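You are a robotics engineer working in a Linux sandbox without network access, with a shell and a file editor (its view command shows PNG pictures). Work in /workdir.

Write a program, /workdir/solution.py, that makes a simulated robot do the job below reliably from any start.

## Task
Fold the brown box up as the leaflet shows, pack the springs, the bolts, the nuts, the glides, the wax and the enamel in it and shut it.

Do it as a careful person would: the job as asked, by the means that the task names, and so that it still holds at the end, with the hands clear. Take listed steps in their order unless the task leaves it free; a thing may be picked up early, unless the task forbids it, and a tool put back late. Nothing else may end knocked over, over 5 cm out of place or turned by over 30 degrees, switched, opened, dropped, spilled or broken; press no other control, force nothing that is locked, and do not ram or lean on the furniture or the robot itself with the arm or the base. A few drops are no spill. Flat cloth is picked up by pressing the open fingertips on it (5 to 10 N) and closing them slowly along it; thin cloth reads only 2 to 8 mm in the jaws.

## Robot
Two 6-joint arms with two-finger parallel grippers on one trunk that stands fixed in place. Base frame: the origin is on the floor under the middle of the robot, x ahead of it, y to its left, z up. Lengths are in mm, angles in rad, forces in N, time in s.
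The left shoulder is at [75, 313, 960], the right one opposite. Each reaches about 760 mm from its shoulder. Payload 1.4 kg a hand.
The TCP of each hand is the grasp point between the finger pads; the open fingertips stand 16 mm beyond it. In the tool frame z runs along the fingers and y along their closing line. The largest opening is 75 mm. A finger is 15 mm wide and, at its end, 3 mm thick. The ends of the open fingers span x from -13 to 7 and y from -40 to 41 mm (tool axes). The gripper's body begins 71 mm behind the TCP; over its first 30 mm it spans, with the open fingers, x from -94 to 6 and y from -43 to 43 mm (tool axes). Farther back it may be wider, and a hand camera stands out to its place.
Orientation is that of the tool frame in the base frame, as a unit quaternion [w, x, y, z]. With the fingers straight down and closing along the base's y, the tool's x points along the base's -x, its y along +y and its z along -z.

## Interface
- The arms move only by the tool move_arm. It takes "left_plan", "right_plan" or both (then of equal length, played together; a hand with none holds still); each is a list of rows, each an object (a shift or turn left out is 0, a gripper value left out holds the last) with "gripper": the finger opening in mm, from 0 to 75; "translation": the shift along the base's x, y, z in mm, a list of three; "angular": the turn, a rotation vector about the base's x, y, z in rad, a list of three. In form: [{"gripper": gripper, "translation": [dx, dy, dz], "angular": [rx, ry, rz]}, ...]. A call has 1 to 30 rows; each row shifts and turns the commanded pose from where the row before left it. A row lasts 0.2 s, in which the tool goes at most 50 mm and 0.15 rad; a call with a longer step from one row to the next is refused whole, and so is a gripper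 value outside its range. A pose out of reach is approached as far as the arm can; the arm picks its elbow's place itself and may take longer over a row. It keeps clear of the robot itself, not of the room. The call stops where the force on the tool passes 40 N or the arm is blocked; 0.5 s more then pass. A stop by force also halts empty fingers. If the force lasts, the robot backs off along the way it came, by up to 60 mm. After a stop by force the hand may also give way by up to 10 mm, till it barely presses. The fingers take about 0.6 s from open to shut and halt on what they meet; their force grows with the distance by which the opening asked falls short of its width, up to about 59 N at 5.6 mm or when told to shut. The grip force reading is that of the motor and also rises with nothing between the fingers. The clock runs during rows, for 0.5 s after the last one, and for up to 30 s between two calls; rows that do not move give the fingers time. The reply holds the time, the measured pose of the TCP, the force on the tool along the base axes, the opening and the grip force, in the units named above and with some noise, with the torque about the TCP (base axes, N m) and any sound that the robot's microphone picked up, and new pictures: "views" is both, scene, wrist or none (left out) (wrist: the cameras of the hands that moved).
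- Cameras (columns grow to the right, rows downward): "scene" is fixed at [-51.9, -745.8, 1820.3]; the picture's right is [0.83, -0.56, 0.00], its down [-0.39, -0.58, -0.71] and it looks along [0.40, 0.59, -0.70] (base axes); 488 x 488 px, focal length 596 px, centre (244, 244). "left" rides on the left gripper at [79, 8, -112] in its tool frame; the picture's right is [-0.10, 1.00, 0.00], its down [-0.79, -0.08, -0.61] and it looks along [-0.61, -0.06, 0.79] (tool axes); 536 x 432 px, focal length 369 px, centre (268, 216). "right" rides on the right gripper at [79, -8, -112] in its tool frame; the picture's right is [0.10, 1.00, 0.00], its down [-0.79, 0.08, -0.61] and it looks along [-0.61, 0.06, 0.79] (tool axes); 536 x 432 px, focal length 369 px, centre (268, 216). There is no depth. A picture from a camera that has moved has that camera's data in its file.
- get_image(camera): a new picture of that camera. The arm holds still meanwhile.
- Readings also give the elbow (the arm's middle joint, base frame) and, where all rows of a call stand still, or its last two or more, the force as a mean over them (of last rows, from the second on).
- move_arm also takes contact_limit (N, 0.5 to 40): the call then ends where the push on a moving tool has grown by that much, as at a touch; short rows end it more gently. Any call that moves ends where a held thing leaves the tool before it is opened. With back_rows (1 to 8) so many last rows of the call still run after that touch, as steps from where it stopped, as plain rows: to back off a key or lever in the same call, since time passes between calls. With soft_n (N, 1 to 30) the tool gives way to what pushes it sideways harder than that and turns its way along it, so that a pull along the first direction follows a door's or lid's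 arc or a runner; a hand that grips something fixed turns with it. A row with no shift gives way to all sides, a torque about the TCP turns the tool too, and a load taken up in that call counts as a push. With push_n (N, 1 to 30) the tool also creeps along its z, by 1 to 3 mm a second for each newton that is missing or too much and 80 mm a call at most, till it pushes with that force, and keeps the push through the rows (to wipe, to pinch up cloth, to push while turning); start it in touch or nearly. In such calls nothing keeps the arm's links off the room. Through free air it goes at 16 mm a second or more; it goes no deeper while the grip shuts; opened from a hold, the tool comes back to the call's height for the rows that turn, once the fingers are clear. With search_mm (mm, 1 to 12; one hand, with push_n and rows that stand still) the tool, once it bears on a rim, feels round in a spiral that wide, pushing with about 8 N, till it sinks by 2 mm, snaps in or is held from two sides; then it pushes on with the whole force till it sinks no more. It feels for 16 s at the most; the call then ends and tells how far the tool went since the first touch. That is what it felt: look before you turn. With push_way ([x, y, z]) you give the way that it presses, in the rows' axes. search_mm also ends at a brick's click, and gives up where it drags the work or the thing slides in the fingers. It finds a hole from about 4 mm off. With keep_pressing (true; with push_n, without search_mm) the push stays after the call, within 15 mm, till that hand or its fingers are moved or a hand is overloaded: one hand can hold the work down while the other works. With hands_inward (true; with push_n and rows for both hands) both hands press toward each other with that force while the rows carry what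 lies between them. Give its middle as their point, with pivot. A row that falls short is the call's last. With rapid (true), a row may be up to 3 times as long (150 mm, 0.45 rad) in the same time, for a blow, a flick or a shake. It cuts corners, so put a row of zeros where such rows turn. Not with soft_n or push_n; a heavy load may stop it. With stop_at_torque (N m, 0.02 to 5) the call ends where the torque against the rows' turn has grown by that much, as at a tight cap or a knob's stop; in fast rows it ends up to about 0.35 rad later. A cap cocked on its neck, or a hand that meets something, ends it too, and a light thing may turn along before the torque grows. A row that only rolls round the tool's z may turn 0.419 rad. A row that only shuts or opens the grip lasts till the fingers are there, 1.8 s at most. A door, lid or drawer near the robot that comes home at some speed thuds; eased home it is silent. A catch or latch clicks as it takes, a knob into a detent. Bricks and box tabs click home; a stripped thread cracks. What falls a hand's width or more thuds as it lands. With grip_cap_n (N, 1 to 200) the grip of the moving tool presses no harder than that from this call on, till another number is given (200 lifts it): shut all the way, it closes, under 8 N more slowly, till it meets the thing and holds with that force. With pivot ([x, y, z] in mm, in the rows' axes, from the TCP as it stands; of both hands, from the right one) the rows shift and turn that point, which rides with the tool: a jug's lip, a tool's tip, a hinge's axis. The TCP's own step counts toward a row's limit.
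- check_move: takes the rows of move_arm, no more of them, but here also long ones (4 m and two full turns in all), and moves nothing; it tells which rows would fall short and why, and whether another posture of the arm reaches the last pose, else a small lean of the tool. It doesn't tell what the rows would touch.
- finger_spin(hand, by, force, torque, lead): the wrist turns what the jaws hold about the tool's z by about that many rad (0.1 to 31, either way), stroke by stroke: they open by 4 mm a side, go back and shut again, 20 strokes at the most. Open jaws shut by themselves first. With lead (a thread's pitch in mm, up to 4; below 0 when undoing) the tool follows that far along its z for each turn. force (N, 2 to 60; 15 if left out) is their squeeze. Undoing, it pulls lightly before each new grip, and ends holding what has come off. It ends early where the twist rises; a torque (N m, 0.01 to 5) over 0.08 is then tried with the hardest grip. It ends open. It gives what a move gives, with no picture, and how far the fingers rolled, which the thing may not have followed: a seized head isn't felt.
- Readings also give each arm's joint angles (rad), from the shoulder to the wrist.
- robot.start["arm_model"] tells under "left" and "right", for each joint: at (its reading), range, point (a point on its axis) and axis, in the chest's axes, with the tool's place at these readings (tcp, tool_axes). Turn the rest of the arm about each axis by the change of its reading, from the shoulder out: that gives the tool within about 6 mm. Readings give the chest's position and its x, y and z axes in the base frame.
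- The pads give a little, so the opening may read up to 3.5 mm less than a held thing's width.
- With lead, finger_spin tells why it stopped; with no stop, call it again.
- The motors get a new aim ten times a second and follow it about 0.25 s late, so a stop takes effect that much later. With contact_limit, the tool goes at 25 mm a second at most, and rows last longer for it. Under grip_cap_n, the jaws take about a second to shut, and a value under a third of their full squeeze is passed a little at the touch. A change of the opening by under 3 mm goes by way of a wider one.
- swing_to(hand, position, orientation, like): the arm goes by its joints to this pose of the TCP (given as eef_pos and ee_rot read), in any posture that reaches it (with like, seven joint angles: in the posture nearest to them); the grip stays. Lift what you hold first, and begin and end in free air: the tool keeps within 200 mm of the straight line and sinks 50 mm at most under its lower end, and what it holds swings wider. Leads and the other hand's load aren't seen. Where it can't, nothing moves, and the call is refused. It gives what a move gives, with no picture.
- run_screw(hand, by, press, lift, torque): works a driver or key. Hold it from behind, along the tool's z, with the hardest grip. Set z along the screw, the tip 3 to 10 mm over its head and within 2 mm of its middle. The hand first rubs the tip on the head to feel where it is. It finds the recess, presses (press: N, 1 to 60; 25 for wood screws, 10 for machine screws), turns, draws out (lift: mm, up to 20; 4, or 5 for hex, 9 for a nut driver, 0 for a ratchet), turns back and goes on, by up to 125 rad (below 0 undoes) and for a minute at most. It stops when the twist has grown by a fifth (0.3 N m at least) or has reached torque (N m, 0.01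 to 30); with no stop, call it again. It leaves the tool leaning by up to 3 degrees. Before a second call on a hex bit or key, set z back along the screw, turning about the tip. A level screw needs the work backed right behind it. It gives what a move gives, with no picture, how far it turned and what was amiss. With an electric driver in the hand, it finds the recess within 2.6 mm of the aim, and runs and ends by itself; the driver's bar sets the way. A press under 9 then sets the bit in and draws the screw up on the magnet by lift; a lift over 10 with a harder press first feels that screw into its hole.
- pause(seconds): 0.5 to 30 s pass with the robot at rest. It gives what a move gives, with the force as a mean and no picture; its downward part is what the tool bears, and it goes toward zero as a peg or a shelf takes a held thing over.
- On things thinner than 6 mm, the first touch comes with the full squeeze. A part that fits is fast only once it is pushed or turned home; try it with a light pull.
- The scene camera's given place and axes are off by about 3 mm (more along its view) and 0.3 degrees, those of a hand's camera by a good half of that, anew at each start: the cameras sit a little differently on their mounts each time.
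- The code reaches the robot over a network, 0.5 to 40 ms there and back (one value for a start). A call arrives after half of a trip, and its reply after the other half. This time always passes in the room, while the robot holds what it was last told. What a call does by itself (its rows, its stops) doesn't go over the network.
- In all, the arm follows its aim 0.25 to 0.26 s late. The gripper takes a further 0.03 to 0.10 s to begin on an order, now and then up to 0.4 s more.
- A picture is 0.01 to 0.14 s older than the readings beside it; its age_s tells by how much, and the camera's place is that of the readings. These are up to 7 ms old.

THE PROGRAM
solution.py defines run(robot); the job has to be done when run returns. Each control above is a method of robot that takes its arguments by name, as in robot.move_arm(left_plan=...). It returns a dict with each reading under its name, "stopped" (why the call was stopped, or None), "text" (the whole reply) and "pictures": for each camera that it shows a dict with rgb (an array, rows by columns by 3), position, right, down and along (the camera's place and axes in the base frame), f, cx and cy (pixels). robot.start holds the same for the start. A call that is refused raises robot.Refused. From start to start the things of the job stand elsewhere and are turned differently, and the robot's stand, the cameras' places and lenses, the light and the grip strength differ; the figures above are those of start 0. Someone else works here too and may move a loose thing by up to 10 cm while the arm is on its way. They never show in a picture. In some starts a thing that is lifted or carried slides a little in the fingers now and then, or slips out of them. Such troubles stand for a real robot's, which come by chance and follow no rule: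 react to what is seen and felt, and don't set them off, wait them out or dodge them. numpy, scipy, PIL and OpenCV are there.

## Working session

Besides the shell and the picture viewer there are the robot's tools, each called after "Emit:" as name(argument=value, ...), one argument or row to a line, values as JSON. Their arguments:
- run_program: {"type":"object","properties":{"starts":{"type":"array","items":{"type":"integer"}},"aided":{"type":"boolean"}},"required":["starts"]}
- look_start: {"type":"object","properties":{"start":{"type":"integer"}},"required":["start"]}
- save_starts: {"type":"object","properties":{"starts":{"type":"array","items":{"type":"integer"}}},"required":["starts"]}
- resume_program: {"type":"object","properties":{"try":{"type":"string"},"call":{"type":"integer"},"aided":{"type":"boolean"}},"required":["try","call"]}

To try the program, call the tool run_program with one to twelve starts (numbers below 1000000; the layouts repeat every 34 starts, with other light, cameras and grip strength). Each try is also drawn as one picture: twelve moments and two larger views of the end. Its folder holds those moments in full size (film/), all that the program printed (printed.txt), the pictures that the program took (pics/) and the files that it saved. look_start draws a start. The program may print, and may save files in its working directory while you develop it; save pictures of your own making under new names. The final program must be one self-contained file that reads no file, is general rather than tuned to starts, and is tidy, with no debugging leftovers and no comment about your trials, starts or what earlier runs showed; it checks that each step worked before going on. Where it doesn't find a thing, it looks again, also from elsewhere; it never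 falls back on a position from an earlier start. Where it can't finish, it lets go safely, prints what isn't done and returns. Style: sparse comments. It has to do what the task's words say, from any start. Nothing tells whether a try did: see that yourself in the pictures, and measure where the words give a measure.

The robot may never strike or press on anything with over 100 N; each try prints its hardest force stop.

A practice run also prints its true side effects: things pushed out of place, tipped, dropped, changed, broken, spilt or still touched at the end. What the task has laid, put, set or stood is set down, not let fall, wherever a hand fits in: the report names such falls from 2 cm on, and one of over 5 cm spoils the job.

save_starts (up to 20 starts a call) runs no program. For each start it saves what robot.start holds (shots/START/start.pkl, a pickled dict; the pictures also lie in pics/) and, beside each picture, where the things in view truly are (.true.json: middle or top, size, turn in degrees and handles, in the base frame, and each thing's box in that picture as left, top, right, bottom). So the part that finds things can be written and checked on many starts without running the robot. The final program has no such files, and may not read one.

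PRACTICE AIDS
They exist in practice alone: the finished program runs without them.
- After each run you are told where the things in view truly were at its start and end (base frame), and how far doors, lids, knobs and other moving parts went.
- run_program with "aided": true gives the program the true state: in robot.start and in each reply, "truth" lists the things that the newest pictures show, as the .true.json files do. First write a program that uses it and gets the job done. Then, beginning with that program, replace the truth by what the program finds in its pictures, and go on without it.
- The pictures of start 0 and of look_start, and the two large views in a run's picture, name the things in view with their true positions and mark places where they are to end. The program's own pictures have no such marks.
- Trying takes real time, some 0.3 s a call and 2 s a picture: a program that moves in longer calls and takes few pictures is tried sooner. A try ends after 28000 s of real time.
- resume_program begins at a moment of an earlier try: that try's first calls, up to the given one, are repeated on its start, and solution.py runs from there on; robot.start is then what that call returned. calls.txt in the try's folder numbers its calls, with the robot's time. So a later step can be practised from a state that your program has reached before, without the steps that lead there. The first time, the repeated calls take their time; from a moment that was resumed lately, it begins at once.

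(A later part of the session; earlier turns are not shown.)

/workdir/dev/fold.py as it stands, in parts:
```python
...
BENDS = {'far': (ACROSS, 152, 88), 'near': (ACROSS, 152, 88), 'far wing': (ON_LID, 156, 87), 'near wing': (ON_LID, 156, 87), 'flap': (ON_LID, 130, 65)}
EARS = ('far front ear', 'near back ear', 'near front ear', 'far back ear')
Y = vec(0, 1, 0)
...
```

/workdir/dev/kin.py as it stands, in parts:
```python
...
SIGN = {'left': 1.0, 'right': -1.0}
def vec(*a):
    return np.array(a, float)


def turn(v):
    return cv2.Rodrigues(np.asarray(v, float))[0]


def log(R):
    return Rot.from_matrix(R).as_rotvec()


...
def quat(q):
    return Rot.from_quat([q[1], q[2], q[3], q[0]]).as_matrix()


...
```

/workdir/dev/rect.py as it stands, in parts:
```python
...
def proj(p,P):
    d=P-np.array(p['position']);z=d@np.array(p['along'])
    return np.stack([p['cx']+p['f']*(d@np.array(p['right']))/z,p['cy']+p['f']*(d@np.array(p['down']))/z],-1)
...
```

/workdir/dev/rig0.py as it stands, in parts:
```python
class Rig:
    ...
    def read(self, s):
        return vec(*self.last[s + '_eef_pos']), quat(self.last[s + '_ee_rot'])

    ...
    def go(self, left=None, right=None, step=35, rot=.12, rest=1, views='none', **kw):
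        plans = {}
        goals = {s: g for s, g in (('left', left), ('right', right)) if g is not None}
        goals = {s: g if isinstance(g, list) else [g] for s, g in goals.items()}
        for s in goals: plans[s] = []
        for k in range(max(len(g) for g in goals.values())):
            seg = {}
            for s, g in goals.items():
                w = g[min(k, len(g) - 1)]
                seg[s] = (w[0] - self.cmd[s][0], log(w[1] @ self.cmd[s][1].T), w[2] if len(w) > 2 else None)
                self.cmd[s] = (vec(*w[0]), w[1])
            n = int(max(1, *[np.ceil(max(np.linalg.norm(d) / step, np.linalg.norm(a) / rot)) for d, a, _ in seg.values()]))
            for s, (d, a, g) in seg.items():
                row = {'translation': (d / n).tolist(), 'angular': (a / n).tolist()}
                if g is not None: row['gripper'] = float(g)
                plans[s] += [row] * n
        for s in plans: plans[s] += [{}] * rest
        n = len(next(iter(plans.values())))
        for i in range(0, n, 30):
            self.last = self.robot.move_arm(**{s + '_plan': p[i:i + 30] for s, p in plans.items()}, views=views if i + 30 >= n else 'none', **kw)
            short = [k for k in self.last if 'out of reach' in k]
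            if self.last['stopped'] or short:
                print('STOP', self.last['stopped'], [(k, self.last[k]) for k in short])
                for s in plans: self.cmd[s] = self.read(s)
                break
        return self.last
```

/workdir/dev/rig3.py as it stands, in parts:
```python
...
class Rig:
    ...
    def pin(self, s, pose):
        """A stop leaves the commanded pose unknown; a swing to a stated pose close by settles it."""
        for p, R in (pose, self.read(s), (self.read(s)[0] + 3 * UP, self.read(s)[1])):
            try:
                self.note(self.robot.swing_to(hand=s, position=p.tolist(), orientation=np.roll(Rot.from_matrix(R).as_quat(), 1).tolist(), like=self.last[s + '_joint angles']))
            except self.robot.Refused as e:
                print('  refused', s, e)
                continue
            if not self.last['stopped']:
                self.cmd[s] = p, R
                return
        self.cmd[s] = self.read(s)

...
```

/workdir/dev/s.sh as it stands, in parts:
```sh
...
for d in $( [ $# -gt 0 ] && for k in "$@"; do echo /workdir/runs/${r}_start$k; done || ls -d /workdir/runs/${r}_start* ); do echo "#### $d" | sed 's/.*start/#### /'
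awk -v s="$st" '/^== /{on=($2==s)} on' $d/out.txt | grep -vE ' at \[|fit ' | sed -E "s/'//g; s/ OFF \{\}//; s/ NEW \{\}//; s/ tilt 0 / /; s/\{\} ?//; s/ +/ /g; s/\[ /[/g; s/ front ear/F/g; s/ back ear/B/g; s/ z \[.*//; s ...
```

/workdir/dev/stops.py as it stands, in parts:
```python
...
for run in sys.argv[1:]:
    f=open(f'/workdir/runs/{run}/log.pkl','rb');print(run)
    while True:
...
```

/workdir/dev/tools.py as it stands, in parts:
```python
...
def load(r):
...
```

```bash
cd /workdir/runs; for k in 3 4; do echo "### $k"; awk '/^== /{on=($2=="front")} on' 058_start$k/out.txt | sed -n '/plan roll/,$p' | sed -E "s/ +/ /g; s/\[ /[/g; s/'//g; s/(err \[[^]]*\]) \[[^]]*\]/\1/; s/ OFF \{\}//; s/ NEW \{\}//" | cut -c1-190 | awk '/plan roll/{c++} c<2 || /plan roll/' | head -32; done
```

```text
### 3
 plan roll left room 14.5 z [0. -9.9 -56.1] x [-1. 0. 0.] [0. 204.6 20.7] hold [0. -45. 3.] [26.7 2.4 -50.3] [-0.6 0.8 -0.3]
280 look 200 0.90 moved [-47. -1.] err [1.6 1. ] 0.7 tilt 0 {}
284 0.50 extra [0. 0. 0.] lift 0.0 l at [1.3 200.2 36.8] err [1.3 -0. -0.4] push [0.2 -2.5 0.1]
285 1.00 extra [-0.2 0. 0. ] lift 0.0 l at [1.4 194.6 52.7] err [1.4 1.5 0. ] push [0.2 -3.7 -0.8]
286 1.50 extra [-0.4 -0.2 0. ] lift 0.0 l at [2.6 174.6 82.2] err [2.6 0.9 3.5] push [0.2 -4.2 -1. ]
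287 2.00 extra [-0.8 -0.4 0. ] lift 0.0 l at [-1.4 144.8 101.1] err [-1.4 -2.8 3.1] push [-0.1 -2.1 -0.2]
288 2.50 extra [-0.6 0.1 0. ] lift 0.0 l at [-3.3 115.5 93.6] err [-3.3 -2.5 0.8] push [-0. -0.9 1.9]
289 3.00 extra [-0.1 0.4 0. ] lift 0.0 l at [0.5 89.2 97.1] err [0.5 -0.9 1.9] push [-0.1 -1.9 -0.9]
290 3.50 extra [-0.2 0.6 0. ] lift 0.0 l at [0.4 83.3 96.6] err [0.4 -1.7 2.5] push [-0.2 -2.3 -2.6]
291 4.00 extra [-0.2 0.8 0. ] lift 0.0 l at [0.8 75.5 96. ] err [0.8 -4.3 3.9] push [0. -1.7 -2.8]
292 4.50 extra [-0.3 1.5 0. ] lift 0.0 l at [-1.7 70. 91.8] err [-1.7 -4.3 2.9] push [-0.6 -0.4 -2.8]
293 5.00 extra [-0.1 2.1 0. ] lift 0.0 l at [-0.3 65.6 90.2] err [-0.3 -3.8 5.6] push [0.1 -1.1 -4.3]
294 5.50 extra [-0. 2.7 0. ] lift 0.0 l at [-1.5 62.9 81.3] err [-1.5 -2. 2.2] push [0.1 0.5 -3.5]
295 6.00 extra [0.2 3. 0. ] lift 0.0 l at [-0.4 59.8 74.5] err [-0.4 -1.7 1.8] push [0.4 1. -4.5]
296 6.25 extra [0.3 3.3 0. ] lift 0.0 l at [-0.2 58. 70.2] err [-0.2 -2. 0.7] push [0.5 2.1 -2.9]
297 6.50 extra [0.3 3.6 0. ] lift 0.0 l at [-0.2 58.3 65.9] err [-0.2 -0.6 -0.2] push [0.3 1.9 -3.7]
298 6.75 extra [0.3 3.7 0. ] lift 0.0 l at [0.7 59.3 62.7] err [0.7 1.2 0.1] push [0.5 0.7 -4.6]
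299 7.00 extra [0.2 3.5 0. ] lift 0.0 l at [-1. 58.8 57.4] err [-1. 1.3 -1.7] push [0.2 1.6 -3.2]
300 7.25 extra [0.4 3.3 0. ] lift 0.0 l at [0.7 58.5 52.2] err [0.7 1.7 -2.6] push [0.8 1.4 -2.8]
301 7.50 extra [0.3 3. 0. ] lift 0.0 l at [0.4 59. 49.5] err [0.4 2.5 -1.2] push [0.4 0.8 -4. ]
302 7.75 extra [0.2 2.6 0. ] lift 0.0 l at [-1. 58.4 47.4] err [-1. 1.7 0.2] push [0.4 0.7 -4.3]
303 8.00 extra [0.4 2.4 0. ] lift 0.0 l at [0.2 58.6 44.5] err [0.2 1.3 0.9] push [0.5 0.6 -5.8]
304 8.25 extra [0.3 2.2 0. ] lift 0.0 l at [0.1 58.1 41.4] err [0.1 -0.2 0.6] push [0.6 0.9 -4.3]
305 8.50 extra [0.3 2.2 0. ] lift 0.0 l at [-0. 59.5 39.6] err [-0. -0.2 1.4] push [0.4 1. -5.2]
306 8.75 extra [0.3 2.2 0. ] lift 0.0 l at [0.5 60. 37.8] err [0.5 -1.1 2.2] push [0.4 1.2 -5.8]
307 9.00 extra [0.3 2.4 0. ] lift 0.0 l at [1.6 60.5 36.6] err [1.6 -2.5 3.3] push [0.1 1.6 -6.5]
308 9.25 extra [0. 2.8 0. ] lift 0.0 l at [4. 60.9 36.1] err [4. -3.5 4.4] push [-0.2 2.1 -6.2]
309 9.50 extra [-0.6 3.3 0. ] lift 0.0 l at [-1.1 65.2 31.1] err [-1.1 -0.5 1. ] push [-0.7 2.8 -2.9]
310 9.75 extra [-0.4 3.4 0. ] lift 0.0 l at [1.7 65.5 31.3] err [1.7 -1.8 2.6] push [-0.5 2.6 -4.5]
311 10.00 extra [-0.7 3.7 0. ] lift 0.0 l at [1.5 66.6 30.4] err [1.5 -2.3 3. ] push [-0.9 3.3 -4.4]
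312 peek front {near: 90.1, far: 88.7, front: 90.4, top: 98.2, inner: 45.9, near front ear: 90.0, far front ear: 90.0}
314 shut 26.3 l at [1.8 93. 58.1] err [1.8 -4.8 3.1] push [0.3 2.5 -3.3]
### 4
 plan roll left room 12.9 z [11.9 -9.7 -54.9] x [-1. -0. -0.2] [0. 204.9 19.1] hold [0. -45. 3.] [20.1 17.7 -50.3] [-0.9 0.1 -0.3]
228 look 192 0.75 moved [6. -5.] err [0.4 1.2] 0.1 tilt 0 {}
231 0.50 extra [0. 0. 0.] lift 0.0 l at [1.3 200. 37.1] err [1.3 -0.8 1.4] push [0.1 -2.8 -0.8]
232 1.00 extra [-0.2 0.1 0. ] lift 0.0 l at [2.1 193.7 53.2] err [2.1 -0.3 1.9] push [0.2 -3.7 -1.8]
233 1.50 extra [-0.5 0.2 0. ] lift 0.0 l at [1.5 175.3 79.2] err [1.5 1. 0.9] push [-0.2 -3.2 0.5]
234 2.00 extra [-0.7 0. 0. ] lift 0.0 l at [-0.6 145.8 100.3] err [-0.6 -1.8 2.4] push [-0.2 -2.4 -0.6]
235 2.50 extra [-0.7 0.3 0. ] lift 0.0 l at [-1.2 115.9 95.8] err [-1.2 -2.1 2.1] push [-0.5 -1.7 -0.7]
236 3.00 extra [-0.5 0.6 0. ] lift 0.0 l at [-0.2 89.5 99.6] err [-0.2 -0.4 3.6] push [0.3 -3.5 -3.6]
237 3.50 extra [-0.4 0.6 0. ] lift 0.0 l at [-2.2 83.6 96.9] err [-2.2 -1.3 2.5] push [0.2 -2.8 -2.8]
238 4.00 extra [-0.1 0.8 0. ] lift 0.0 l at [-3.4 77.2 93.9] err [-3.4 -2.6 1.8] push [0.2 -1.9 -2.6]
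239 4.50 extra [0.4 1.2 0. ] lift 0.0 l at [-2.8 69.9 94.2] err [-2.8 -4.4 5.3] push [1.1 -2. -4. ]
240 5.00 extra [0.8 1.9 0. ] lift 0.0 l at [-0.8 65.3 91.6] err [-0.8 -4.1 6.9] push [1.7 -2.9 -5.8]
241 5.50 extra [0.9 2.5 0. ] lift 0.0 l at [-3.4 62. 83.1] err [-3.4 -2.9 3.9] push [0.9 -0.1 -4.7]
242 6.00 extra [1.4 2.9 0. ] lift 0.0 l at [-1. 59.3 77. ] err [-1. -2.2 4.3] push [1.7 -0.5 -6.5]
243 6.25 extra [1.6 3.3 0. ] lift 0.0 l at [1. 57.2 75.4] err [1. -2.8 5.9] push [2.3 -1.1 -7.9]
244 6.50 extra [1.4 3.7 0. ] lift 0.0 l at [0.6 56.2 71.5] err [0.6 -2.7 5.4] push [1.9 0. -7.3]
245 6.75 extra [1.4 4.1 0. ] lift 0.0 l at [1.3 55.8 70.1] err [1.3 -2.2 7.5] push [2.3 -2.2 -11.3]
246 7.00 extra [1.2 4.4 0. ] lift 1.1 l at [0.4 54.9 68.7] err [0.4 -2.6 8.5] push [2.2 -2.1 -12.5]
247 7.25 extra [1.1 4.8 0. ] lift 2.6 l at [1.2 53.5 68.1] err [1.2 -3.3 10.7] push [2.5 -2.5 -15.2]
248 7.50 extra [0.9 5.3 0. ] lift 5.0 l at [1. 53.6 66.9] err [1. -2.9 11.2] push [2.3 -1.9 -16.7]
249 7.75 extra [0.8 5.7 0. ] lift 7.9 l at [1.3 53.9 66.3] err [1.3 -2.8 11.3] push [2.1 -0.9 -18.5]
250 8.00 extra [0.6 6.2 0. ] lift 11.4 l at [2.3 54.1 66.7] err [2.3 -3.1 11.7] push [1.7 0.5 -19.4]
251 8.25 extra [0.2 6.6 0. ] lift 15.2 l at [6.3 54.6 67.2] err [6.3 -3.7 11.2] push [1.1 2.4 -17. ]
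252 8.50 extra [-0.7 7.2 0. ] lift 18.2 l at [3.5 56.1 65.3] err [3.5 -3.5 9. ] push [-0.1 4.1 -15.1]
front: the card does not give
260 look 268 0.84 moved [5. -9.] err [-0.7 1.4] 0.4 tilt 0 {top: -2/35.4 s0, inner: -1/1.2 s0, front: 76/55.3 s27} NEW {far: 78.9}
 plan roll left room 12.0 z [0. -9.9 -56.1] x [-1. 0. 0.] [0. 126.5 107.2] hold [0. -45. 3.] [20.2 17.5 -50.3] [-0.9 0.1 -0.3]
```

```bash
cd /workdir/runs; for k in 9; do echo "### $k"; awk '/^== /{on=($2=="front")} on' 058_start$k/out.txt | sed -E "s/ +/ /g; s/\[ /[/g; s/'//g; s/(err \[[^]]*\]) \[[^]]*\]/\1/; s/ OFF \{\}//; s/ NEW \{\}//; s/ front ear/F/g; s/ back ear/B/g" | grep -B1 -E "look|plan|STOP|front:|HEARD|peek" | grep -v '^--' | cut -c1-200 | head -60; done
```

```text
### 9
== front 446 1270 cpu 168 08:43:26
 plan seat far (np.float64(14.265780412592798), 15, np.float64(0.734219587407201), left)
448 look 193 0.83 moved [-61. 17.] err [0.5 -0.5] -0.3 tilt 0 {} OFF {nearF: 93/54.9}
454 seated l at [69.9 95.2 50. ] err [-2.2 2.3 -2.2] push [-0.8 -0.3 -2.9]
455 peek far {far: 92.0, farF: 85.6}
457 look 191 0.82 moved [-61. 17.] err [0.7 -1.3] -0.3 tilt 0 {far: 91/91.9 s12} OFF {nearF: 94/54.9} NEW {farF: 86.0}
 plan front left room 15.0 place 0 z [0. 6. -56.7] x [-1. 0. 0.] hold [0. -43.7 3. ] [14.7 -0.9 -55.1] [-0.5 0.9 -0.1]
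463 look 186 0.83 moved [-61. 17.] err [-0.3 0.2] -0.4 tilt 0 {} OFF {nearF: 94/54.9}
471 36 l at [-3.1 180.3 67.1] err [-3.1 -3.7 -0. ] push [-0.8 -3.5 -2.7]
474 look 164 0.85 moved [-61. 17.] err [1.2 0.5] -0.4 tilt 0 {front: 10/9.1 s13} OFF {near: 87/77.0, nearF: 94/54.9} NEW {near: 77.0}
 plan roll left room 13.8 z [0. -9.9 -56.1] x [-1. 0. 0.] [0. 204.9 19.1] hold [0. -45. 3.] [-7.1 34.4 -44.9] [0.5 -0.7 -0.6]
482 look 218 0.83 moved [-60. 18.] err [-0.1 -0. ] -0.4 tilt 0 {} OFF {near: 87/77.0, nearF: 93/54.8}
514 10.00 extra [1.1 1.8 0. ] lift 0.0 l at [0.1 68.6 27.1] err [0.1 -0.3 -0.4] push [0.5 1.2 -0.5]
515 peek front {near: 77.0, far: 90.1, front: 89.1, top: 37.9, inner: 109.9, nearF: 89.5, farF: 91.2}
 STOP stopped in row 3 (left hand): the held thing left the tool; the comman []
523 down l at [-0.4 97.3 50.5] err [-0.4 -0.5 3.5] push [-0.5 0.1 -4.3]
524 peek front {near: 77.0, far: 90.1, front: 90.5, top: 60.0, inner: 119.4, nearF: 90.0, farF: 90.0}
525 over l at [-45.3 88. 16.3] err [34.1 -5. -13.5] push [-8. -0.6 -2.4]
526 peek front {near: 77.0, far: 90.1, front: 90.4, top: 54.0, inner: 120.6, nearF: 89.9, farF: 90.0}
527 pressed 9.0 l at [65.4 87.4 63.3] err [25.4 -5.6 6.3] push [-5.3 -3.6 -25.5]
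528 peek front {near: 77.0, far: 90.1, front: 90.4, top: 60.6, inner: 118.9, nearF: 90.0, farF: 90.0}
 STOP stopped in row 21 (left hand): the force on the tool passed its limit []
front: a hand was stopped
540 look 198 0.72 moved [-52. 33.] err [-3.6 -2.7] 0.3 tilt 0 {top: 59/34.7 s0, inner: 56/71.4 s0, front: 46/51.3 s11} OFF {near: 84/88.1, nearF: 93/85.8} NEW {near: 88.1, nearF: 85.8, farF: 89.5}
 plan seat near (np.float64(14.000429430028907), 15, np.float64(0.9995705699710934), left)
542 look 184 0.88 moved [-52. 33.] err [-0.4 -1.6] -0.2 tilt 0 {} OFF {top: 54/34.7, inner: 54/71.4, nearF: 93/85.8}
546 seated l at [-73.4 92.1 56.1] err [-1.3 0.4 3.9] push [1.2 0.6 -10.9]
547 peek near {near: 90.4, top: 37.7, inner: 84.2}
549 look 175 0.87 moved [-50. 33.] err [-0.4 -0.1] -0.4 tilt 0 {near: 91/90.4 s6} OFF {top: 51/35.1, inner: 53/71.4, nearF: 93/87.6}
 plan roll left room 13.8 z [0. -9.9 -56.1] x [-1. 0. 0.] [0. 96.9 64. ] hold [0. -45. 3.] [26.8 -0.3 -50.3] [-0.5 0.8 -0.3]
556 look 169 0.75 moved [-50. 33.] err [-0.6 -0.6] -0.5 tilt 0 {} OFF {top: 51/35.1, inner: 56/71.4, nearF: 92/87.6}
558 6.25 extra [0. 0. 0.] lift 0.0 l at [-3. 63.9 64.1] err [-3. 3.9 -5.4] push [0.4 -1.5 -0.5]
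 STOP stopped in row 4 (left hand): the held thing left the tool; the comman []
576 10.00 extra [5.5 -1.2 0. ] lift 0.0 l at [-1.8 66.3 27.3] err [-1.8 -2.6 -0.2] push [5.7 -1.4 -0.8]
577 peek front {near: 90.1, far: 90.2, front: 84.9, top: 10.3, inner: 119.0, nearF: 89.3, farF: 89.6}
580 rolled 34.3 l at [-0.3 88.8 48.3] err [-0.3 -9. -6.7] push [0.5 3.5 8.3]
 STOP stopped in row 8 (left hand): the held thing left the tool; the comman []
585 down l at [3.1 91.9 43.3] err [3.1 -5.9 -3.7] push [0.1 2. 3.8]
586 peek front {near: 90.2, far: 90.3, front: 84.9, top: 28.6, inner: 127.8, nearF: 89.3, farF: 89.6}
587 over l at [-40.1 86.5 16.1] err [39.3 -6.5 -13.8] push [-8.7 -0.3 -3.2]
588 peek front {near: 90.3, far: 90.3, front: 84.9, top: 39.8, inner: 127.4, nearF: 89.3, farF: 89.6}
589 pressed 13.3 l at [65.5 86.9 61.9] err [25.5 -6.1 4.9] push [-5.4 -2.8 -23.8]
590 peek front {near: 90.3, far: 90.4, front: 84.9, top: 69.8, inner: 106.1, nearF: 89.3, farF: 89.6}
 STOP stopped in row 22 (left hand): the force on the tool passed its limit []
front: a hand was stopped
601 look 203 0.75 moved [-40. 35.] err [-3.8 1.2] 0.1 tilt 0 {top: 50/39.4 s0, inner: 46/76.9 s0, front: 52/51.7 s9} OFF {nearF: 92/87.3}
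 plan roll left room 14.5 z [0. -9.9 -56.1] x [-1. 0. 0.] [0. 97.1 68.9] hold [0. -45. 3.] [26.8 0.4 -50.3] [-0.5 0.8 -0.3]
607 look 159 0.71 moved [-40. 35.] err [-1.2 0.1] -0.1 tilt 0 {} OFF {top: 55/39.3, inner: 52/76.8}
624 10.00 extra [-0.3 0.3 0. ] lift 0.0 l at [-0.9 66. 26.6] err [-0.9 -2.9 -0.8] push [0.2 -0.1 -0.2]
625 peek front {near: 89.4, far: 90.3, front: 89.9, top: 48.8, inner: 101.1, nearF: 89.6, farF: 90.0}
630 down l at [0. 97.1 50.8] err [0. -0.7 3.8] push [-0.4 0.1 -4.3]
631 peek front {near: 89.4, far: 90.3, front: 89.9, top: 60.5, inner: 119.0, nearF: 89.6, farF: 90.0}
632 over l at [-49.9 87.9 21. ] err [29.6 -5.1 -8.9] push [-7.1 -0.2 -4.4]
633 peek front {near: 89.4, far: 90.3, front: 89.9, top: 58.2, inner: 116.7, nearF: 89.6, farF: 90.0}
 HEARD 634 heard click, click
634 pressed 9.5 l at [56.1 90.1 60.6] err [16.1 -2.9 3.6] push [-4.1 -2.1 -21.9]
635 peek front {near: 89.4, far: 90.3, front: 89.9, top: 80.8, inner: 99.6, nearF: 89.6, farF: 90.0}
639 look 161 0.88 moved [-39. 35.] err [0.7 -1.6] -0.0 tilt 0 {} OFF {top: 84/76.3, inner: 94/102.7} NEW {front: 89.6, top: 76.3, inner: 102.7, nearF: 89.6}
```

```bash
cd /workdir/runs; for k in 0 2 3 4 8 11 14 17 18; do echo "### $k"; awk '/^== /{on=($2=="front")} on' 058_start$k/out.txt | sed -n '/ 10.00 extra/,$p' | grep -vE " extra | press l| press r|look" | sed -E "s/ +/ /g; s/\[ /[/g; s/'//g; s/(err \[[^]]*\]) \[[^]]*\]/\1/; s/ at \[[^]]*\]//; s/, near front ear.*//; s/peek front \{near: [0-9.]+, far: [0-9.]+, //; s/ z \[.*//; s/stopped in row//; s/: the (held|force).*/ \1/; s/^[0-9]+ //" | cut -c1-100 | tr '\n' '|'; echo; done
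```

```text
### 0
front: 88.6, top: 97.4, inner: 51.9| STOP  3 (left hand) held|shut 19.7 l err [-1.6 -3.4 0.3] push [0.6 1.9 0. ]|rolled 8.7 l err [-2.1 -1.7 -1.7] push [0.5 0.5 2.5]| HEARD 359 heard click, click|down l err [-2.4 -1.6 4. ] push [-0.5 0.8 -4.4]|front: 89.7, top: 80.4, inner: 100.0|
### 2
front: 88.6, top: 97.2, inner: 50.9| STOP  3 (left hand) held|shut 22.0 l err [-4.8 -3.5 2.1] push [1.1 2.3 -1.2]|rolled 9.0 l err [-3.8 -0.8 0.6] push [0.9 0.5 -0.2]| HEARD 318 heard click, click|down l err [-3.7 -0.9 3.1] push [0.8 0.8 -3.4]|front: 89.6, top: 81.3, inner: 99.1|
### 3
front: 90.4, top: 98.2, inner: 45.9|shut 26.3 l err [1.8 -4.8 3.1] push [0.3 2.5 -3.3]|rolled 15.7 l err [0.3 -4.1 2.2] push [0. 1.6 -2.4]|down l err [-1.3 -4.3 6.9] push [-0.5 1.8 -6.9]|front: 88.9, top: 79.8, inner: 87.9|over l err [37.2 -8.9 -13.9] push [-7.4 1.3 -1.3]|front: 88.9, top: 79.5, inner: 88.4|pressed 20.2 l err [25.1 -6.6 5.8] push [-4.9 -1.1 -22.3]|front: 88.9, top: 80.0, inner: 87.8| STOP  24 (left hand) force|front: a hand was stopped| STOP  5 (left hand) held| plan roll left room 14.4|front: 90.2, top: 79.9, inner: 68.2|shut 18.5 l err [0.7 -1.3 3.3] push [-0.2 1.6 -2.9]|rolled 8.8 l err [1. -0.4 0.5] push [-0.4 0.6 -0.5]| HEARD 367 heard click, click|down l err [-0.1 -1. 3.5] push [-0.7 0.7 -3.8]|front: 89.8, top: 80.8, inner: 99.5|
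### 4
front: 86.3, top: 78.9, inner: 58.5|shut 21.3 l err [-2.8 -3. 3.6] push [0.3 2.5 -3.7]|rolled 8.6 l err [-2.4 -0.6 2.4] push [-0.2 0.6 -2.6]| HEARD 301 heard click, click|down l err [-3.2 -0.3 5.9] push [-0.4 0.6 -7.1]|front: 89.6, top: 80.4, inner: 100.0|
### 8
front: 88.0, top: 97.2, inner: 29.5| STOP  10 (left hand) held|shut 23.1 l err [-5.3 -1. -0.6] push [1.2 1.2 2. ]|rolled 9.3 l err [-2.1 -0. -0.2] push [0.5 0.2 0.5]| HEARD 363 heard click, click|down l err [-3.5 0.3 4.8] push [-0.3 0.4 -5.1]|front: 89.7, top: 80.1, inner: 100.3|
### 11
front: 88.5, top: 96.9, inner: 50.4|shut 24.0 l err [-4.6 -5.1 4.5] push [0.3 3.1 -7. ]|rolled 8.8 l err [-4.1 -2.6 2.9] push [0.5 0.3 -3.7]| HEARD 306 heard click, click|down l err [-5.1 -2.9 4.2] push [0.3 0.7 -5.7]|front: 90.0, top: 81.0, inner: 99.4|
### 14
front: 90.5, top: 97.7, inner: 47.2| STOP  3 (left hand) held|shut 23.6 l err [-1.5 -3.2 3. ] push [0.3 2.2 -2.4]|rolled 8.9 l err [-2.6 -0.1 1.1] push [0.1 0.2 -0.8]| HEARD 299 heard click, click|down l err [-3.4 0.4 5.2] push [-0.2 0.4 -5.2]|front: 90.0, top: 80.5, inner: 99.9|
### 17
front: 88.0, top: 97.6, inner: 27.0|shut 21.4 l err [0.4 -3.4 5.2] push [-0.4 3.6 -7.5]|rolled 8.9 l err [0.3 -0.5 3.6] push [-0.8 0.6 -6.2]| HEARD 305 heard click, click|down l err [1. -0.8 7.4] push [-1.3 0.9 -13.1]|front: 89.6, top: 81.0, inner: 99.4|
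### 18
front: 88.6, top: 97.3, inner: 50.8|shut 23.4 l err [0.8 -3.8 4.1] push [-0.7 2.6 -4.6]|rolled 8.7 l err [1.1 -0.5 2.2] push [-0.6 0.2 -2.7]| HEARD 373 heard click, click|down l err [-1. -1. 3.5] push [-0.9 0.4 -3.7]|front: 89.7, top: 80.1, inner: 100.3|
```

```bash
cd /workdir/runs; for k in 2 0 18; do echo "### $k"; awk '/^== /{on=($2=="lid")} on' 058_start$k/out.txt | sed -E "s/ +/ /g; s/\[ /[/g; s/'//g; s/(err \[[^]]*\]) \[[^]]*\]/\1/; s/ OFF \{\}//; s/ NEW \{\}//; s/ front ear/F/g; s/ back ear/B/g; s/np.float64//g" | cut -c1-175 | head -$([ $k = 2 ] && echo 26 || echo 24); done
```

```text
### 2
== lid 675 1795 cpu 202 08:54:45
 plan lift room 9.5 z [0.2 0. -57. ] hold [26.9 -56.2 23.9] [15.6 -31.4 -44.9] [-0.9 -0.3 -0.1]
677 look 122 0.90 moved [-34. -2.] err [-0.5 0. ] 0.6 tilt 0 {} OFF {top: 88/93.6, inner: 92/85.6, near wing: 97/92.2}
681 lower 12 free -0.3 l at [16.5 -51.6 29. ] err [-8.6 -2.4 -4.5] push [-2. 6.7 8.2]
682 lower 6 free -0.3 l at [21.5 -55.6 26.6] err [-4.5 -2.9 -2. ] push [-1.5 5.2 6.3]
683 lower 0 free -0.3 l at [23.9 -61.2 23.7] err [-3. -5. -0.2] push [-1.4 5.6 6.3]
684 held l at [24.3 -62.2 24. ] err [-2.5 -6. 0.1] push [-1.5 6.2 -7.2]
686 look 169 0.86 moved [-34. -2.] err [-0.3 -0.6] 0.3 tilt 0 {} OFF {top: 88/93.6, inner: 92/85.6}
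693 grip 2.6 r at [-98.5 -265.3 28.6] err [-4.7 -3.3 -3.7] push [-0.7 1. 5.8]
695 up 2.8 r at [-100.6 -129.5 159.5] err [-6.8 -5.3 -8. ] push [-0.9 0.7 7.9]
695 up l at [23.2 -62.7 24.4] err [-3.7 -6.4 0.5] push [-1. 6. -7.5]
702 look 163 0.85 moved [-35. -2.] err [-0.5 -1.4] 0.0 tilt 0 {back: 21/22.1 s21} OFF {top: 88/93.5, inner: 92/85.7}
 plan beside (15.0, 15, 0.0)
710 50 r at [26.8 -248.6 178.1] err [-5.2 0.6 -2.9] push [-0.3 -1.2 1.8]
711 110 r at [-2.9 -74.4 111.4] err [-8.9 2.2 -2.4] push [0.4 -1.2 0.5]
712 140 r at [0.9 -51.7 88. ] err [-5.1 -2.4 -8.2] push [-0.1 -1.1 0.9]
713 154 r at [-1.7 -49.9 69.6] err [-7.7 -6.6 -12.7] push [0.2 -1.1 1.4]
715 159 r at [-2.5 -49.4 64.9] err [-8.5 -8.3 -12.6] push [0.2 -0.7 1.2]
715 159 l at [-6.5 115.2 91.1] err [-6.5 -5.4 -3. ] push [0.5 1.8 7.1]
 lost 40.07963466842661 0.2555565419252725
lid: the box is not to be made out
723 look 86 0.45 moved [-38. 63.] err [-0.9 -54.8] 0.2 tilt 0 {lid: -0/3.2 s0, back: 60/36.6 s7} OFF {top: 88/93.5, inner: 92/85.7}
 plan beside (15.0, 15, 0.0)
731 50 r at [22.8 -247.5 178.1] err [-9.2 1.7 -2.8] push [-0.5 -2.6 2.1]
732 110 r at [-4.2 -75.9 111.7] err [-10.2 0.8 -2.2] push [0.3 -1. 0.6]
733 140 r at [-2.3 -53.7 87.1] err [-8.3 -4.4 -9.2] push [0.1 -0.7 0.3]
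### 0
== lid 708 1869 cpu 203 08:57:03
 plan lift room 6.9 z [-5.8 0. -56.7] hold [-21.6 -34.6 26.7] [11. -24.4 -50.3] [-1. -0.3 -0.1]
710 look 136 0.75 moved [-43. -13.] err [0.2 -0.9] -0.5 tilt 0 {} OFF {top: 88/80.5, inner: 92/98.6, far wing: 92/96.5}
714 lower 12 free 1.6 l at [-38.4 -26.7 28. ] err [-15.6 2.4 -9.4] push [-0.5 5.8 9.8]
715 lower 6 free 1.6 l at [-35.5 -31.8 28. ] err [-13.3 0. -4.1] push [-0.3 4.3 6.6]
716 lower 0 free 1.6 l at [-32.8 -35. 23.4] err [-11.2 -0.4 -3.4] push [-0.6 4.1 6.1]
717 held l at [-32.1 -33.4 21.7] err [-10.4 1.2 -5. ] push [-1.1 4.9 -5.9]
719 look 162 0.78 moved [-43. -13.] err [-3.5 -1.5] 0.2 tilt 0 {} OFF {top: 88/80.5, inner: 92/98.6, near wing: 96/92.1}
722 grip 2.8 r at [-92.8 -261. 32.8] err [0.8 1. 0.5] push [-0.1 -0.4 -1.2]
724 up 4.1 r at [-93. -127.1 168.5] err [0.6 -2.9 1. ] push [-0.1 0.7 -0.9]
724 up l at [-27.9 -33.5 23. ] err [-6.2 1.1 -3.7] push [-1.4 4.4 -6.5]
731 look 169 0.79 moved [-44. -13.] err [1.7 -1.7] -0.4 tilt 0 {back: 23/21.9 s15} OFF {top: 88/80.5, inner: 92/98.6, near wing: 96/92.1}
 plan beside (15.0, 15, 0.0)
739 50 r at [31.5 -246.8 184.5] err [-0.5 2.4 3.5] push [0.1 0.5 -1.2]
740 110 r at [1.9 -72.5 117.7] err [-4.1 4.1 3.8] push [-0.1 0.7 -1.6]
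741 140 r at [3.8 -44.3 101.7] err [-2.2 5. 5.5] push [0.2 0.2 -2.3]
742 154 r at [1.7 -42.2 96. ] err [-4.3 1.1 13.8] push [0.7 5.9 -8.7]
744 159 r at [5.3 -37.6 80.6] err [-0.7 3.5 3.1] push [0. -0.3 -2.8]
744 159 l at [-14.8 118.8 89.4] err [-14.8 -1.8 -4.7] push [1.3 2.2 9. ]
745 look 47 0.42 moved [-43. -6.] err [2.7 -8.7] 0.3 tilt 0 {lid: 73/63.7 s4, flap: 70/63.2 s4} OFF {top: 88/83.4, near wing: 97/92.1} NEW {top: 83.4, inner: 95.8, back: 90.5}
lid: the lid has not come over
753 look 107 0.58 moved [-42. -5.] err [1.6 -10.5] -0.4 tilt 0 {back: 90/79.6 s0, lid: 86/48.0 s10} OFF {top: 88/83.4, flap: 75/63.5, near wing: 99/92.1}
 plan beside (15.0, 15, 0.0)
761 50 r at [31.2 -246.3 185.4] err [-0.8 2.9 4.5] push [0.2 0.5 -1.2]
### 18
== lid 755 2000 cpu 216 08:58:24
 plan lift room 8.7 z [2.6 0. -56.9] hold [-65.2 -49.7 22.1] [2.4 -14.5 -55.1] [-0.7 -0.7 0.1]
757 look 207 0.82 moved [-62. -3.] err [0.5 1.7] 0.4 tilt 0 {}
759 lower 12 free 0.4 l at [-66. -47.9 34.8] err [1. 0. 1.] push [0. -1.2 -1.7]
760 lower 6 free 0.4 l at [-66. -48.7 29.2] err [0.1 0.1 1.2] push [0.1 -1.2 -1.7]
761 lower 0 free 0.4 l at [-64.4 -50.9 24.9] err [0.8 -1.2 2.8] push [0.2 -1.9 -3.2]
762 held l at [-62.6 -52.5 25.4] err [2.6 -2.8 3.3] push [-0. -0.8 -15.8]
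764 look 176 0.69 moved [-62. -3.] err [0.6 0.1] 0.4 tilt 0 {}
770 grip 2.5 r at [-94.9 -261.7 34.1] err [0.1 0.3 1.7] push [0.2 -0.5 -2.2]
772 up 2.5 r at [-97.1 -127.7 166.1] err [-2.1 -3.6 -1.4] push [0.4 1.3 1.7]
772 up l at [-61.6 -53.3 26.2] err [3.6 -3.6 4.1] push [0. -1.2 -16.2]
779 look 192 0.85 moved [-62. -3.] err [1.4 1.5] 0.6 tilt 0 {back: 24/23.9 s22} NEW {near wing: 88.3}
 plan beside ((8.610858135189346), (10.610858135189346), 2.0)
 STOP stopped in row 7 (right hand): the force on the tool passed its limit []
787 50 r at [-15.5 -245.7 180.6] err [-3.8 3.5 -0.5] push [-0.7 -1.6 2. ]
788 110 r at [-8.9 -70.3 114.6] err [-3. 6.6 1.4] push [-0.5 -1.1 0.4]
789 140 r at [-9.2 -45.6 95.3] err [-3.3 3.8 -0.9] push [-0.7 -1.3 -0.7]
790 154 r at [-7. -40.2 85.3] err [-1.1 2.9 3. ] push [0.2 0.8 -3.3]
792 159 r at [-5.7 -38.5 77. ] err [0.2 2.3 -0.6] push [-0.1 -0.6 -1.7]
792 159 l at [-0.2 121.2 94.8] err [-0.2 0.6 0.7] push [-0. -0.4 -1.2]
793 look 85 0.62 moved [-62. -3.] err [0.8 -2.8] 0.5 tilt 0 {lid: 70/70.5 s5, flap: 50/76.0 s3} OFF {farB: -13/-40.1} NEW {back: 90.5, far wing: 12.9, farB: -40.1}
794 160 r at [-3.7 -37.3 76.1] err [2.2 3. -0.3] push [-0.3 0.4 -2.4]
794 160 l at [1.4 92.9 92.4] err [1.4 -1.7 1.3] push [-0.3 -0.9 -1.2]
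795 160 r at [-6. -35.8 78.9] err [-0.2 4.5 2.6] push [0.5 6.4 -1.6]
```

```bash
cd /workdir/runs; for k in 0 2 17 8; do echo "### $k"; grep -E " lower (18|12) | pre | 159 | 110 r|STOP|REACH|refused" 058_start$k/out.txt | sed -E "s/ +/ /g; s/\[ /[/g; s/(err \[[^]]*\]) \[[^]]*\]/\1/; s/ at \[[^]]*\]//; s/ free [-0-9.]+//; s/stopped in row//;s/: the (held|force).*/ \1/" | grep -v "lower 12.*xx" | awk '!/lower 12/ || $1>660' | cut -c1-70 | tr '\n' '|'; echo; done; ls -la 05[3-8]*/log.pkl | awk '{print $5,$9}' | tr '\n' ' '
```

```text
### 0
188 pre l err [-0.6 -0.2 -2.3] push [-0.4 0.5 1.6]|205 pre r err [-6.7 -7.4 -1.8] push [-0. -0.1 -0.1]| STOP  9 (right hand) force|224 pre l err [-2.5 -0.2 -1.4] push [0.2 0.9 3.9]| STOP  8 (left hand) force|242 pre r err [-2.7 -0.5 -2.9] push [-0.4 -0.7 1.5]|255 pre r err [0.4 0.5 -0.2] push [-0.3 -0.3 1.3]|272 pre l err [-3.5 0.8 -2.2] push [0.2 1. 4.7]| STOP  3 (left hand) held| STOP  3 (left hand) held|392 lower 18 l err [-4.9 -1.2 -4.7] push [-1.2 -0.9 1.9]|404 lower 18 l err [-7.4 2. -5.3] push [0. 1.3 4.8]|423 lower 18 l err [-10. -2.7 -8.6] push [-0.7 -0. 8.8]|434 lower 18 l err [-7.6 2.5 -2.9] push [0. -0.1 3.2]|449 lower 18 l err [-4.3 -2.1 -1.2] push [0.2 0.2 1.3]|460 lower 18 l err [-4. 2.4 -2.3] push [-0.3 -0.3 2.1]|477 lower 18 r err [-1.6 1.3 -1.3] push [-0.4 -0.1 0.4]|486 lower 18 r err [1.3 1.6 2.2] push [0.9 1.3 -1.1]|504 lower 18 r err [2. -0.9 -0.2] push [0.3 -0. 0.3]|513 lower 18 r err [1.1 1.4 0.9] push [0.3 0.2 -0.3]|529 lower 18 r err [5.3 -0. 1.8] push [-1.8 -0.1 2. ]|540 lower 18 r err [0.8 1.5 0.3] push [0.1 0.1 -0.1]|714 lower 12 l err [-15.6 2.4 -9.4] push [-0.5 5.8 9.8]|740 110 r err [-4.1 4.1 3.8] push [-0.1 0.7 -1.6]|744 159 r err [-0.7 3.5 3.1] push [0. -0.3 -2.8]|744 159 l err [-14.8 -1.8 -4.7] push [1.3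 2.2 9. ]|762 110 r err [-3.3 5.3 4.8] push [0.2 0.2 -0.6]|766 159 r err [-1.7 1.4 1.2] push [-0.3 -0.3 -2.5]|766 159 l err [-12.8 -2.4 -3.4] push [1. 2. 6.9]|
### 2
146 look 159 0.79 moved [1. -2.] err [-0.6 -0.3] 0.1 tilt 0 {'near': '|158 pre l err [5.9 0.1 6.1] push [0.8 -0.9 -3.5]|177 pre r err [1. -1.3 -0.2] push [-0.2 0.8 -0.4]|192 pre l err [2.5 -1.1 -1. ] push [-0.4 1.2 3.9]|211 pre r err [-0.9 -1.2 -2.8] push [-0.5 -0.5 1. ]|228 pre l err [15.2 1.5 16.4] push [2.9 -3.2 -6.5]| STOP  3 (left hand) held|355 lower 18 l err [-3.4 -2.7 -2.3] push [0. 0.2 3.4]|366 lower 18 l err [-2. -0.9 -2.1] push [-0.2 -0. 1.5]|381 lower 18 l err [-1.3 -2.2 -3.3] push [-1.2 -0.5 2.3]|393 lower 18 l err [-3.9 0.6 -3.3] push [-1.9 0.1 5.8]|409 lower 18 l err [-1.5 -2.1 -1. ] push [-0. 0.2 0.7]|419 lower 18 l err [0.2 -0.9 -3.4] push [0.4 0.3 4.3]|436 lower 18 r err [-4. -0.4 -1.4] push [-0.5 0.2 4.3]|445 lower 18 r err [0.5 -1.8 -1. ] push [-0.4 -0.1 1.2]|462 lower 18 r err [-3.2 -0.8 -4.7] push [-0.1 1.1 4.1]|474 lower 18 r err [-3. -4.3 -5.4] push [-1.6 -0.7 3.6]|492 lower 18 r err [-2.6 -0.8 -0.1] push [0. 0.3 0.7]|503 lower 18 r err [-3. -3.2 -1.6] push [-0.1 -0.1 0.6]|578 look 159 0.87 moved [-35. 0.] err [0.7 -0.3] -0.2 tilt 0 {} OFF {'|681 lower 12 l err [-8.6 -2.4 -4.5] push [-2. 6.7 8.2]|711 110 r err [-8.9 2.2 -2.4] push [0.4 -1.2 0.5]|715 159 r err [-8.5 -8.3 -12.6] push [0.2 -0.7 1.2]|715 159 l err [-6.5 -5.4 -3. ] push [0.5 1.8 7.1]|732 110 r err [-10.2 0.8 -2.2] push [0.3 -1. 0.6]|736 159 r err [-8.3 -9.8 -14.4] push [-0.1 -0.8 1.1]|736 159 l err [-3.8 -4.8 -1.6] push [0.4 1. 4.7]|760 110 r err [-5.9 1.2 -2.1] push [-0.3 -2.1 1.4]|764 159 r err [-7.2 -10.8 -15.2] push [-0.4 -1.7 0.6]|764 159 l err [-5.7 -7.3 -3.1] push [0.3 1.2 6.5]|782 110 r err [-6.4 2. -1.9] push [-0.5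 -2.6 1.8]|786 159 r err [-7.3 -8.1 -14. ] push [-0.4 -2.7 2. ]|786 159 l err [-7.8 -7.7 -3.1] push [0.3 1.2 7.3]|803 110 r err [-4.2 2.7 -1.8] push [-0.4 -2.2 1.9]|807 159 r err [-6.6 -9.1 -14. ] push [-0.7 -2.2 1.4]|807 159 l err [-4.8 -8.3 -4.5] push [0.4 1.7 8.8]|
### 17
139 pre l err [-2.8 0.1 1. ] push [0.3 -0.4 -1.9]|156 pre r err [0.6 0.7 0.2] push [-0.2 0. -0.2]|170 pre l err [-2.1 1. -0.6] push [0.9 -0.2 2.9]|187 pre r err [-0.2 1.2 0.7] push [0.2 -0.1 -0.6]|202 pre r err [-0.2 -1.4 -1.7] push [0.2 -0.6 1.8]|218 pre l err [0.7 0.7 1.8] push [-1.5 -1. -7.5]|326 lower 18 l err [7.4 2. 9. ] push [1.3 0.6 -6.9]|336 lower 18 l err [-0.2 0.1 4.8] push [1.2 -1.4 -8.1]|341 lower 18 l err [1.8 -0. 3.8] push [0.9 -1.1 -6.4]|346 lower 18 l err [4.8 -2.3 5.5] push [1.1 -1. -6.7]|360 lower 18 l err [0.8 0.4 5.4] push [-1. 0.4 -7.4]|372 lower 18 l err [5.3 1.7 6.9] push [-1.3 0.7 -9. ]|384 lower 18 l err [1.5 -0.2 4.1] push [-0.9 0.4 -6.1]|397 lower 18 l err [2.1 -0.2 4.6] push [-1. 0.5 -6.8]|411 lower 18 l err [1.7 -1. 4.6] push [-1.1 0.5 -7.1]|423 lower 18 l err [2.9 -0.2 5. ] push [-1.2 0.5 -7.5]|433 lower 18 l err [1.9 -1.4 3.8] push [0.4 1.5 -7.9]|451 lower 18 l err [1.1 -0.8 3.8] push [-0.7 1.1 -4.7]|461 lower 18 l err [1. -1.6 4.9] push [2.3 2.2 -6.1]|480 lower 18 r err [4.3 1.8 -1.8] push [-0.9 -0.5 -1. ]|492 lower 18 r err [5.5 4.5 1.3] push [-0.1 0.6 -0.5]|512 lower 18 r err [3. 0.4 -2.2] push [-0.9 0. 7. ]|523 lower 18 r err [2. -0.7 -1.5] push [-0.4 -0.3 1.5]|541 lower 18 r err [6. -4.4 0.1] push [0.1 -0.1 1. ]|554 lower 18 r err [0.7 -0.2 -3.4] push [-0.1 -0.1 3.5]|729 lower 12 l err [10.5 0.5 8. ] push [-0.6 -6.1 -9.2]|752 lower 12 l err [4.3 1.1 6.7] push [-0.2 -4.8 -7.2]|782 110 r err [5.8 5.1 5.9] push [0.2 4.4 -3.1]|786 159 r err [5.1 15.7 30.5] push [0.9 8.1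 -13.5]|786 159 l err [0.2 1. 7.1] push [-0.9 -1.9 -10.6]|803 110 r err [5.4 5.9 6.3] push [0.6 3.9 -2.4]|807 159 r err [3.7 12.3 27.8] push [0.7 7.9 -13.1]|807 159 l err [4.6 1.6 8.9] push [-1.1 -2.1 -12.6]|824 110 r err [1.9 4.5 4.4] push [0.5 3. -2. ]|828 159 r err [6.9 14.9 27.7] push [1.5 7.3 -12.3]|828 159 l err [0.5 1.2 7.6] push [-1.1 -1.9 -11.5]| STOP  7 (right hand) force|851 110 r err [-4.4 6.1 2.4] push [-0.9 -2.8 1.4]|855 159 r err [2.5 10.4 18.1] push [1.2 3.7 -7.9]|855 159 l err [-0.8 -1.1 -1.5] push [0.2 0.4 2.4]|
### 8
218 pre l err [12.6 -1.7 15.6] push [2.8 -4. -6.8]|237 pre r err [0.1 -1.6 -0.1] push [-0.2 0.8 -2.1]|255 pre l err [0.9 -1.7 -0.2] push [0.4 0.9 2.4]|273 pre r err [-7.5 -1.3 -7.1] push [-1.2 -2.1 3.2]| STOP  10 (left hand) held|386 lower 18 l err [-2.1 -1. 0.7] push [-0.1 0.1 -0.4]|395 lower 18 l err [-1.9 0.6 -0.3] push [0.3 0. -0. ]|413 lower 18 l err [-1.2 0.5 0.4] push [0.2 -0.1 0.1]|422 lower 18 l err [1.2 -1.5 0.2] push [-0.1 0. -0.4]|438 lower 18 l err [-0.5 0.1 0.7] push [0.2 0.1 -0.8]|447 lower 18 l err [-1.7 1.3 -0.9] push [0.2 -0.2 0.1]|464 lower 18 r err [-2.5 0.8 -0.9] push [-0. -0.1 1.9]|475 lower 18 r err [-3.4 -2.4 -2.6] push [0.4 -0.2 3.4]|492 lower 18 r err [-1.7 1. -1.1] push [0.5 -0.6 4. ]|504 lower 18 r err [-1.9 -1.2 -0.2] push [0.1 0. 0. ]|521 lower 18 r err [-3. 1.5 -0.9] push [0. -0.3 1.1]|532 lower 18 r err [-2.5 -1.5 -1.2] push [0.2 0.2 0.9]|682 156 now 159 extra -1.5 r err [-4.5 0.1 -3.3] push [0.6 -2.4 2.8]|684 156 now 159 extra -2.2 r err [-3.5 1. -2.9] push [0.5 -2.4 2.7]|727 lower 12 l err [8. -2.8 11.8] push [5.6 -7.4 -9.5]|754 110 r err [-7.2 1.3 -3.3] push [0.2 -0.2 0.1]|758 159 r err [-5.2 -0.8 -6.5] push [0.1 -1.8 -0.6]|758 159 l err [8.8 -3.6 13.4] push [-1.4 -3.2 -13.5]|
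18807783 053_start0/log.pkl 20147720 053_start12/log.pkl 18873122 053_start13/log.pkl 20111681 053_start14/log.pkl 21222065 053_start16/log.pkl 17833824 053_start17/log.pkl 20059132 053_start18/log.pkl 21808836 053_start2/log.pkl 20582891 053_start3/log.pkl 18521242 053_start5/log.pkl 22083751 053_start7/log.pkl 20960549 053_start9/log.pkl 8452114 054_start18/log.pkl 8226483 054_start9/log.pkl 15502963 055_start3/log.pkl 10906035 055_start7/log.pkl 36689789 056_start0/log.pkl 30150942 057_start12/log.pkl 32675178 058_start7/log.pkl 
```

```bash
cd /workdir/dev; export OMP_NUM_THREADS=1 OPENBLAS_NUM_THREADS=1; cat > t46.py <<'E'
import sys,pickle,numpy as np
exec(open('kin.py').read())
np.set_printoptions(precision=0,suppress=True,linewidth=200)
for run in sys.argv[1:]:
    f=open(f'/workdir/runs/{run}/log.pkl','rb');print(run)
    cmd={};out={s:[] for s in SIGN};peak={s:(0,0,0) for s in SIGN};keys=set()
    while True:
        try: n,name,kw,o=pickle.load(f)
        except EOFError: break
        if name=='mark': continue
        keys|=set(o)
        for s in SIGN:
            p,R=vec(*o[s+'_eef_pos']),quat(o[s+'_ee_rot'])
            if name=='start': cmd[s]=p,R;continue
            if name=='swing_to' and kw['hand']==s: cmd[s]=vec(*kw['position']),quat(kw['orientation']);out[s].append(f'pin{n}')
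            rows=kw.get(s+'_plan',[])
            for r in rows: cmd[s]=cmd[s][0]+r.get('translation',0),turn(vec(*r.get('angular',(0,0,0))))@cmd[s][1]
            d,a=np.linalg.norm(p-cmd[s][0]),np.degrees(np.linalg.norm(log(R@cmd[s][1].T)))
            if not o.get('stopped'): peak[s]=max(peak[s],(d,a,n))
            if rows and abs(p[2]-946)<25 and abs(np.hypot(p[0]-60,abs(p[1])-300)-275)<25 and abs(p[1])>400 and R[2,2]<-.99:
                out[s].append(f'{n}:'+(f'^{peak[s][0]:.0f}/{peak[s][1]:.0f}' if peak[s][0]>25 else '')+str(np.round(p-cmd[s][0]).astype(int).tolist()).replace(' ',''));peak[s]=(0,0,0)
    for s in SIGN: print(' ',s,' '.join(out[s]))
print(keys)
E
python3 t46.py 056_start0 058_start7 053_start0 053_start9 053_start2
```

```text
056_start0
  left 1:[-4,1,1] 3:[-2,0,1] 13:[3,-1,-1] 35:^43/10[1,-1,-2] 36:[1,-1,-2] 39:[4,0,-3] 57:^59/13[0,-1,-1] 77:^54/12[0,-4,-1] 114:^32/7[2,1,-2] 146:^31/7[1,-4,-2] 160:[5,-1,-1] pin172 179:[2,-1,-2] 182:[-1,-3,0] 195:[1,-4,-1] 212:[1,4,-1] 229:^31/8[0,2,-2] 268:^34/11[-2,1,-1] 272:[4,1,-2] 300:^37/10[-1,-1,1] 304:[2,0,0] 320:^27/7[-1,-2,1] 324:[3,2,0] 342:[2,2,-1] 346:[2,3,0] 363:^28/7[1,-1,2] 367:[2,4,-1] 381:^25/6[-1,0,2] 386:[4,2,0] 387:[3,2,0]
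  right 2:[-2,-1,2] 3:[-1,-1,1] 23:[1,-3,0] 36:[-1,-1,0] 162:^79/16[3,1,1] pin173 178:^70/14[4,0,-2] 269:^91/18[1,1,-2] 301:^58/12[1,0,-1] 321:^58/12[1,0,1] 343:^55/11[2,0,1] 364:^58/12[1,-1,1] 382:^57/11[1,-3,1]
058_start7
  left 1:[-4,2,0] 3:[-3,1,1] 13:[0,1,-1] 50:^50/13[1,0,0] 68:^52/12[2,-1,-1] 98:^38/10[2,-2,-1] 135:^55/13[3,-3,-1] 148:[4,-4,-2] 165:[4,-2,-1] 178:[1,-3,-2] 195:^45/10[4,-4,-2] 221:^33/9[3,0,-1] 260:^43/10[5,-2,-1] 264:[4,-1,-2] pin301 307:^35/11[-2,0,0] 311:[1,3,0] 324:^28/7[3,-3,-2] 329:[0,2,0] 330:[-1,2,0]
  right 2:[2,1,0] 3:[1,0,0] 23:[3,0,-1] 150:^44/11[3,1,0] 163:[0,4,1] 180:^51/11[3,1,-1] 193:[3,-2,0] 261:^58/12[1,0,2] pin302 308:^54/12[3,0,-1] 325:^52/12[4,0,-2]
053_start0
  left 
  right 
053_start9
  left 
  right 
053_start2
  left 
  right 
{'left_elbow', 'left_finger_force', 'time', 'left_joint angles', 'truth', 'right_mean force', 'right_grip_width', 'left_mean force', 'right_moment', 'right_contact_force', 'stopped', 'right_joint angles', "left joints allow a turn about the tool's z of", 'text', 'left_moment', 'left_ee_rot', 'left_eef_pos', 'pictures', 'left_grip_width', 'right_eef_pos', 'right_ee_rot', 'chest position', 'right_elbow', 'arm_model', 'left_contact_force', 'chest axes', 'right_finger_force', "right joints allow a turn about the tool's z of"}
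```

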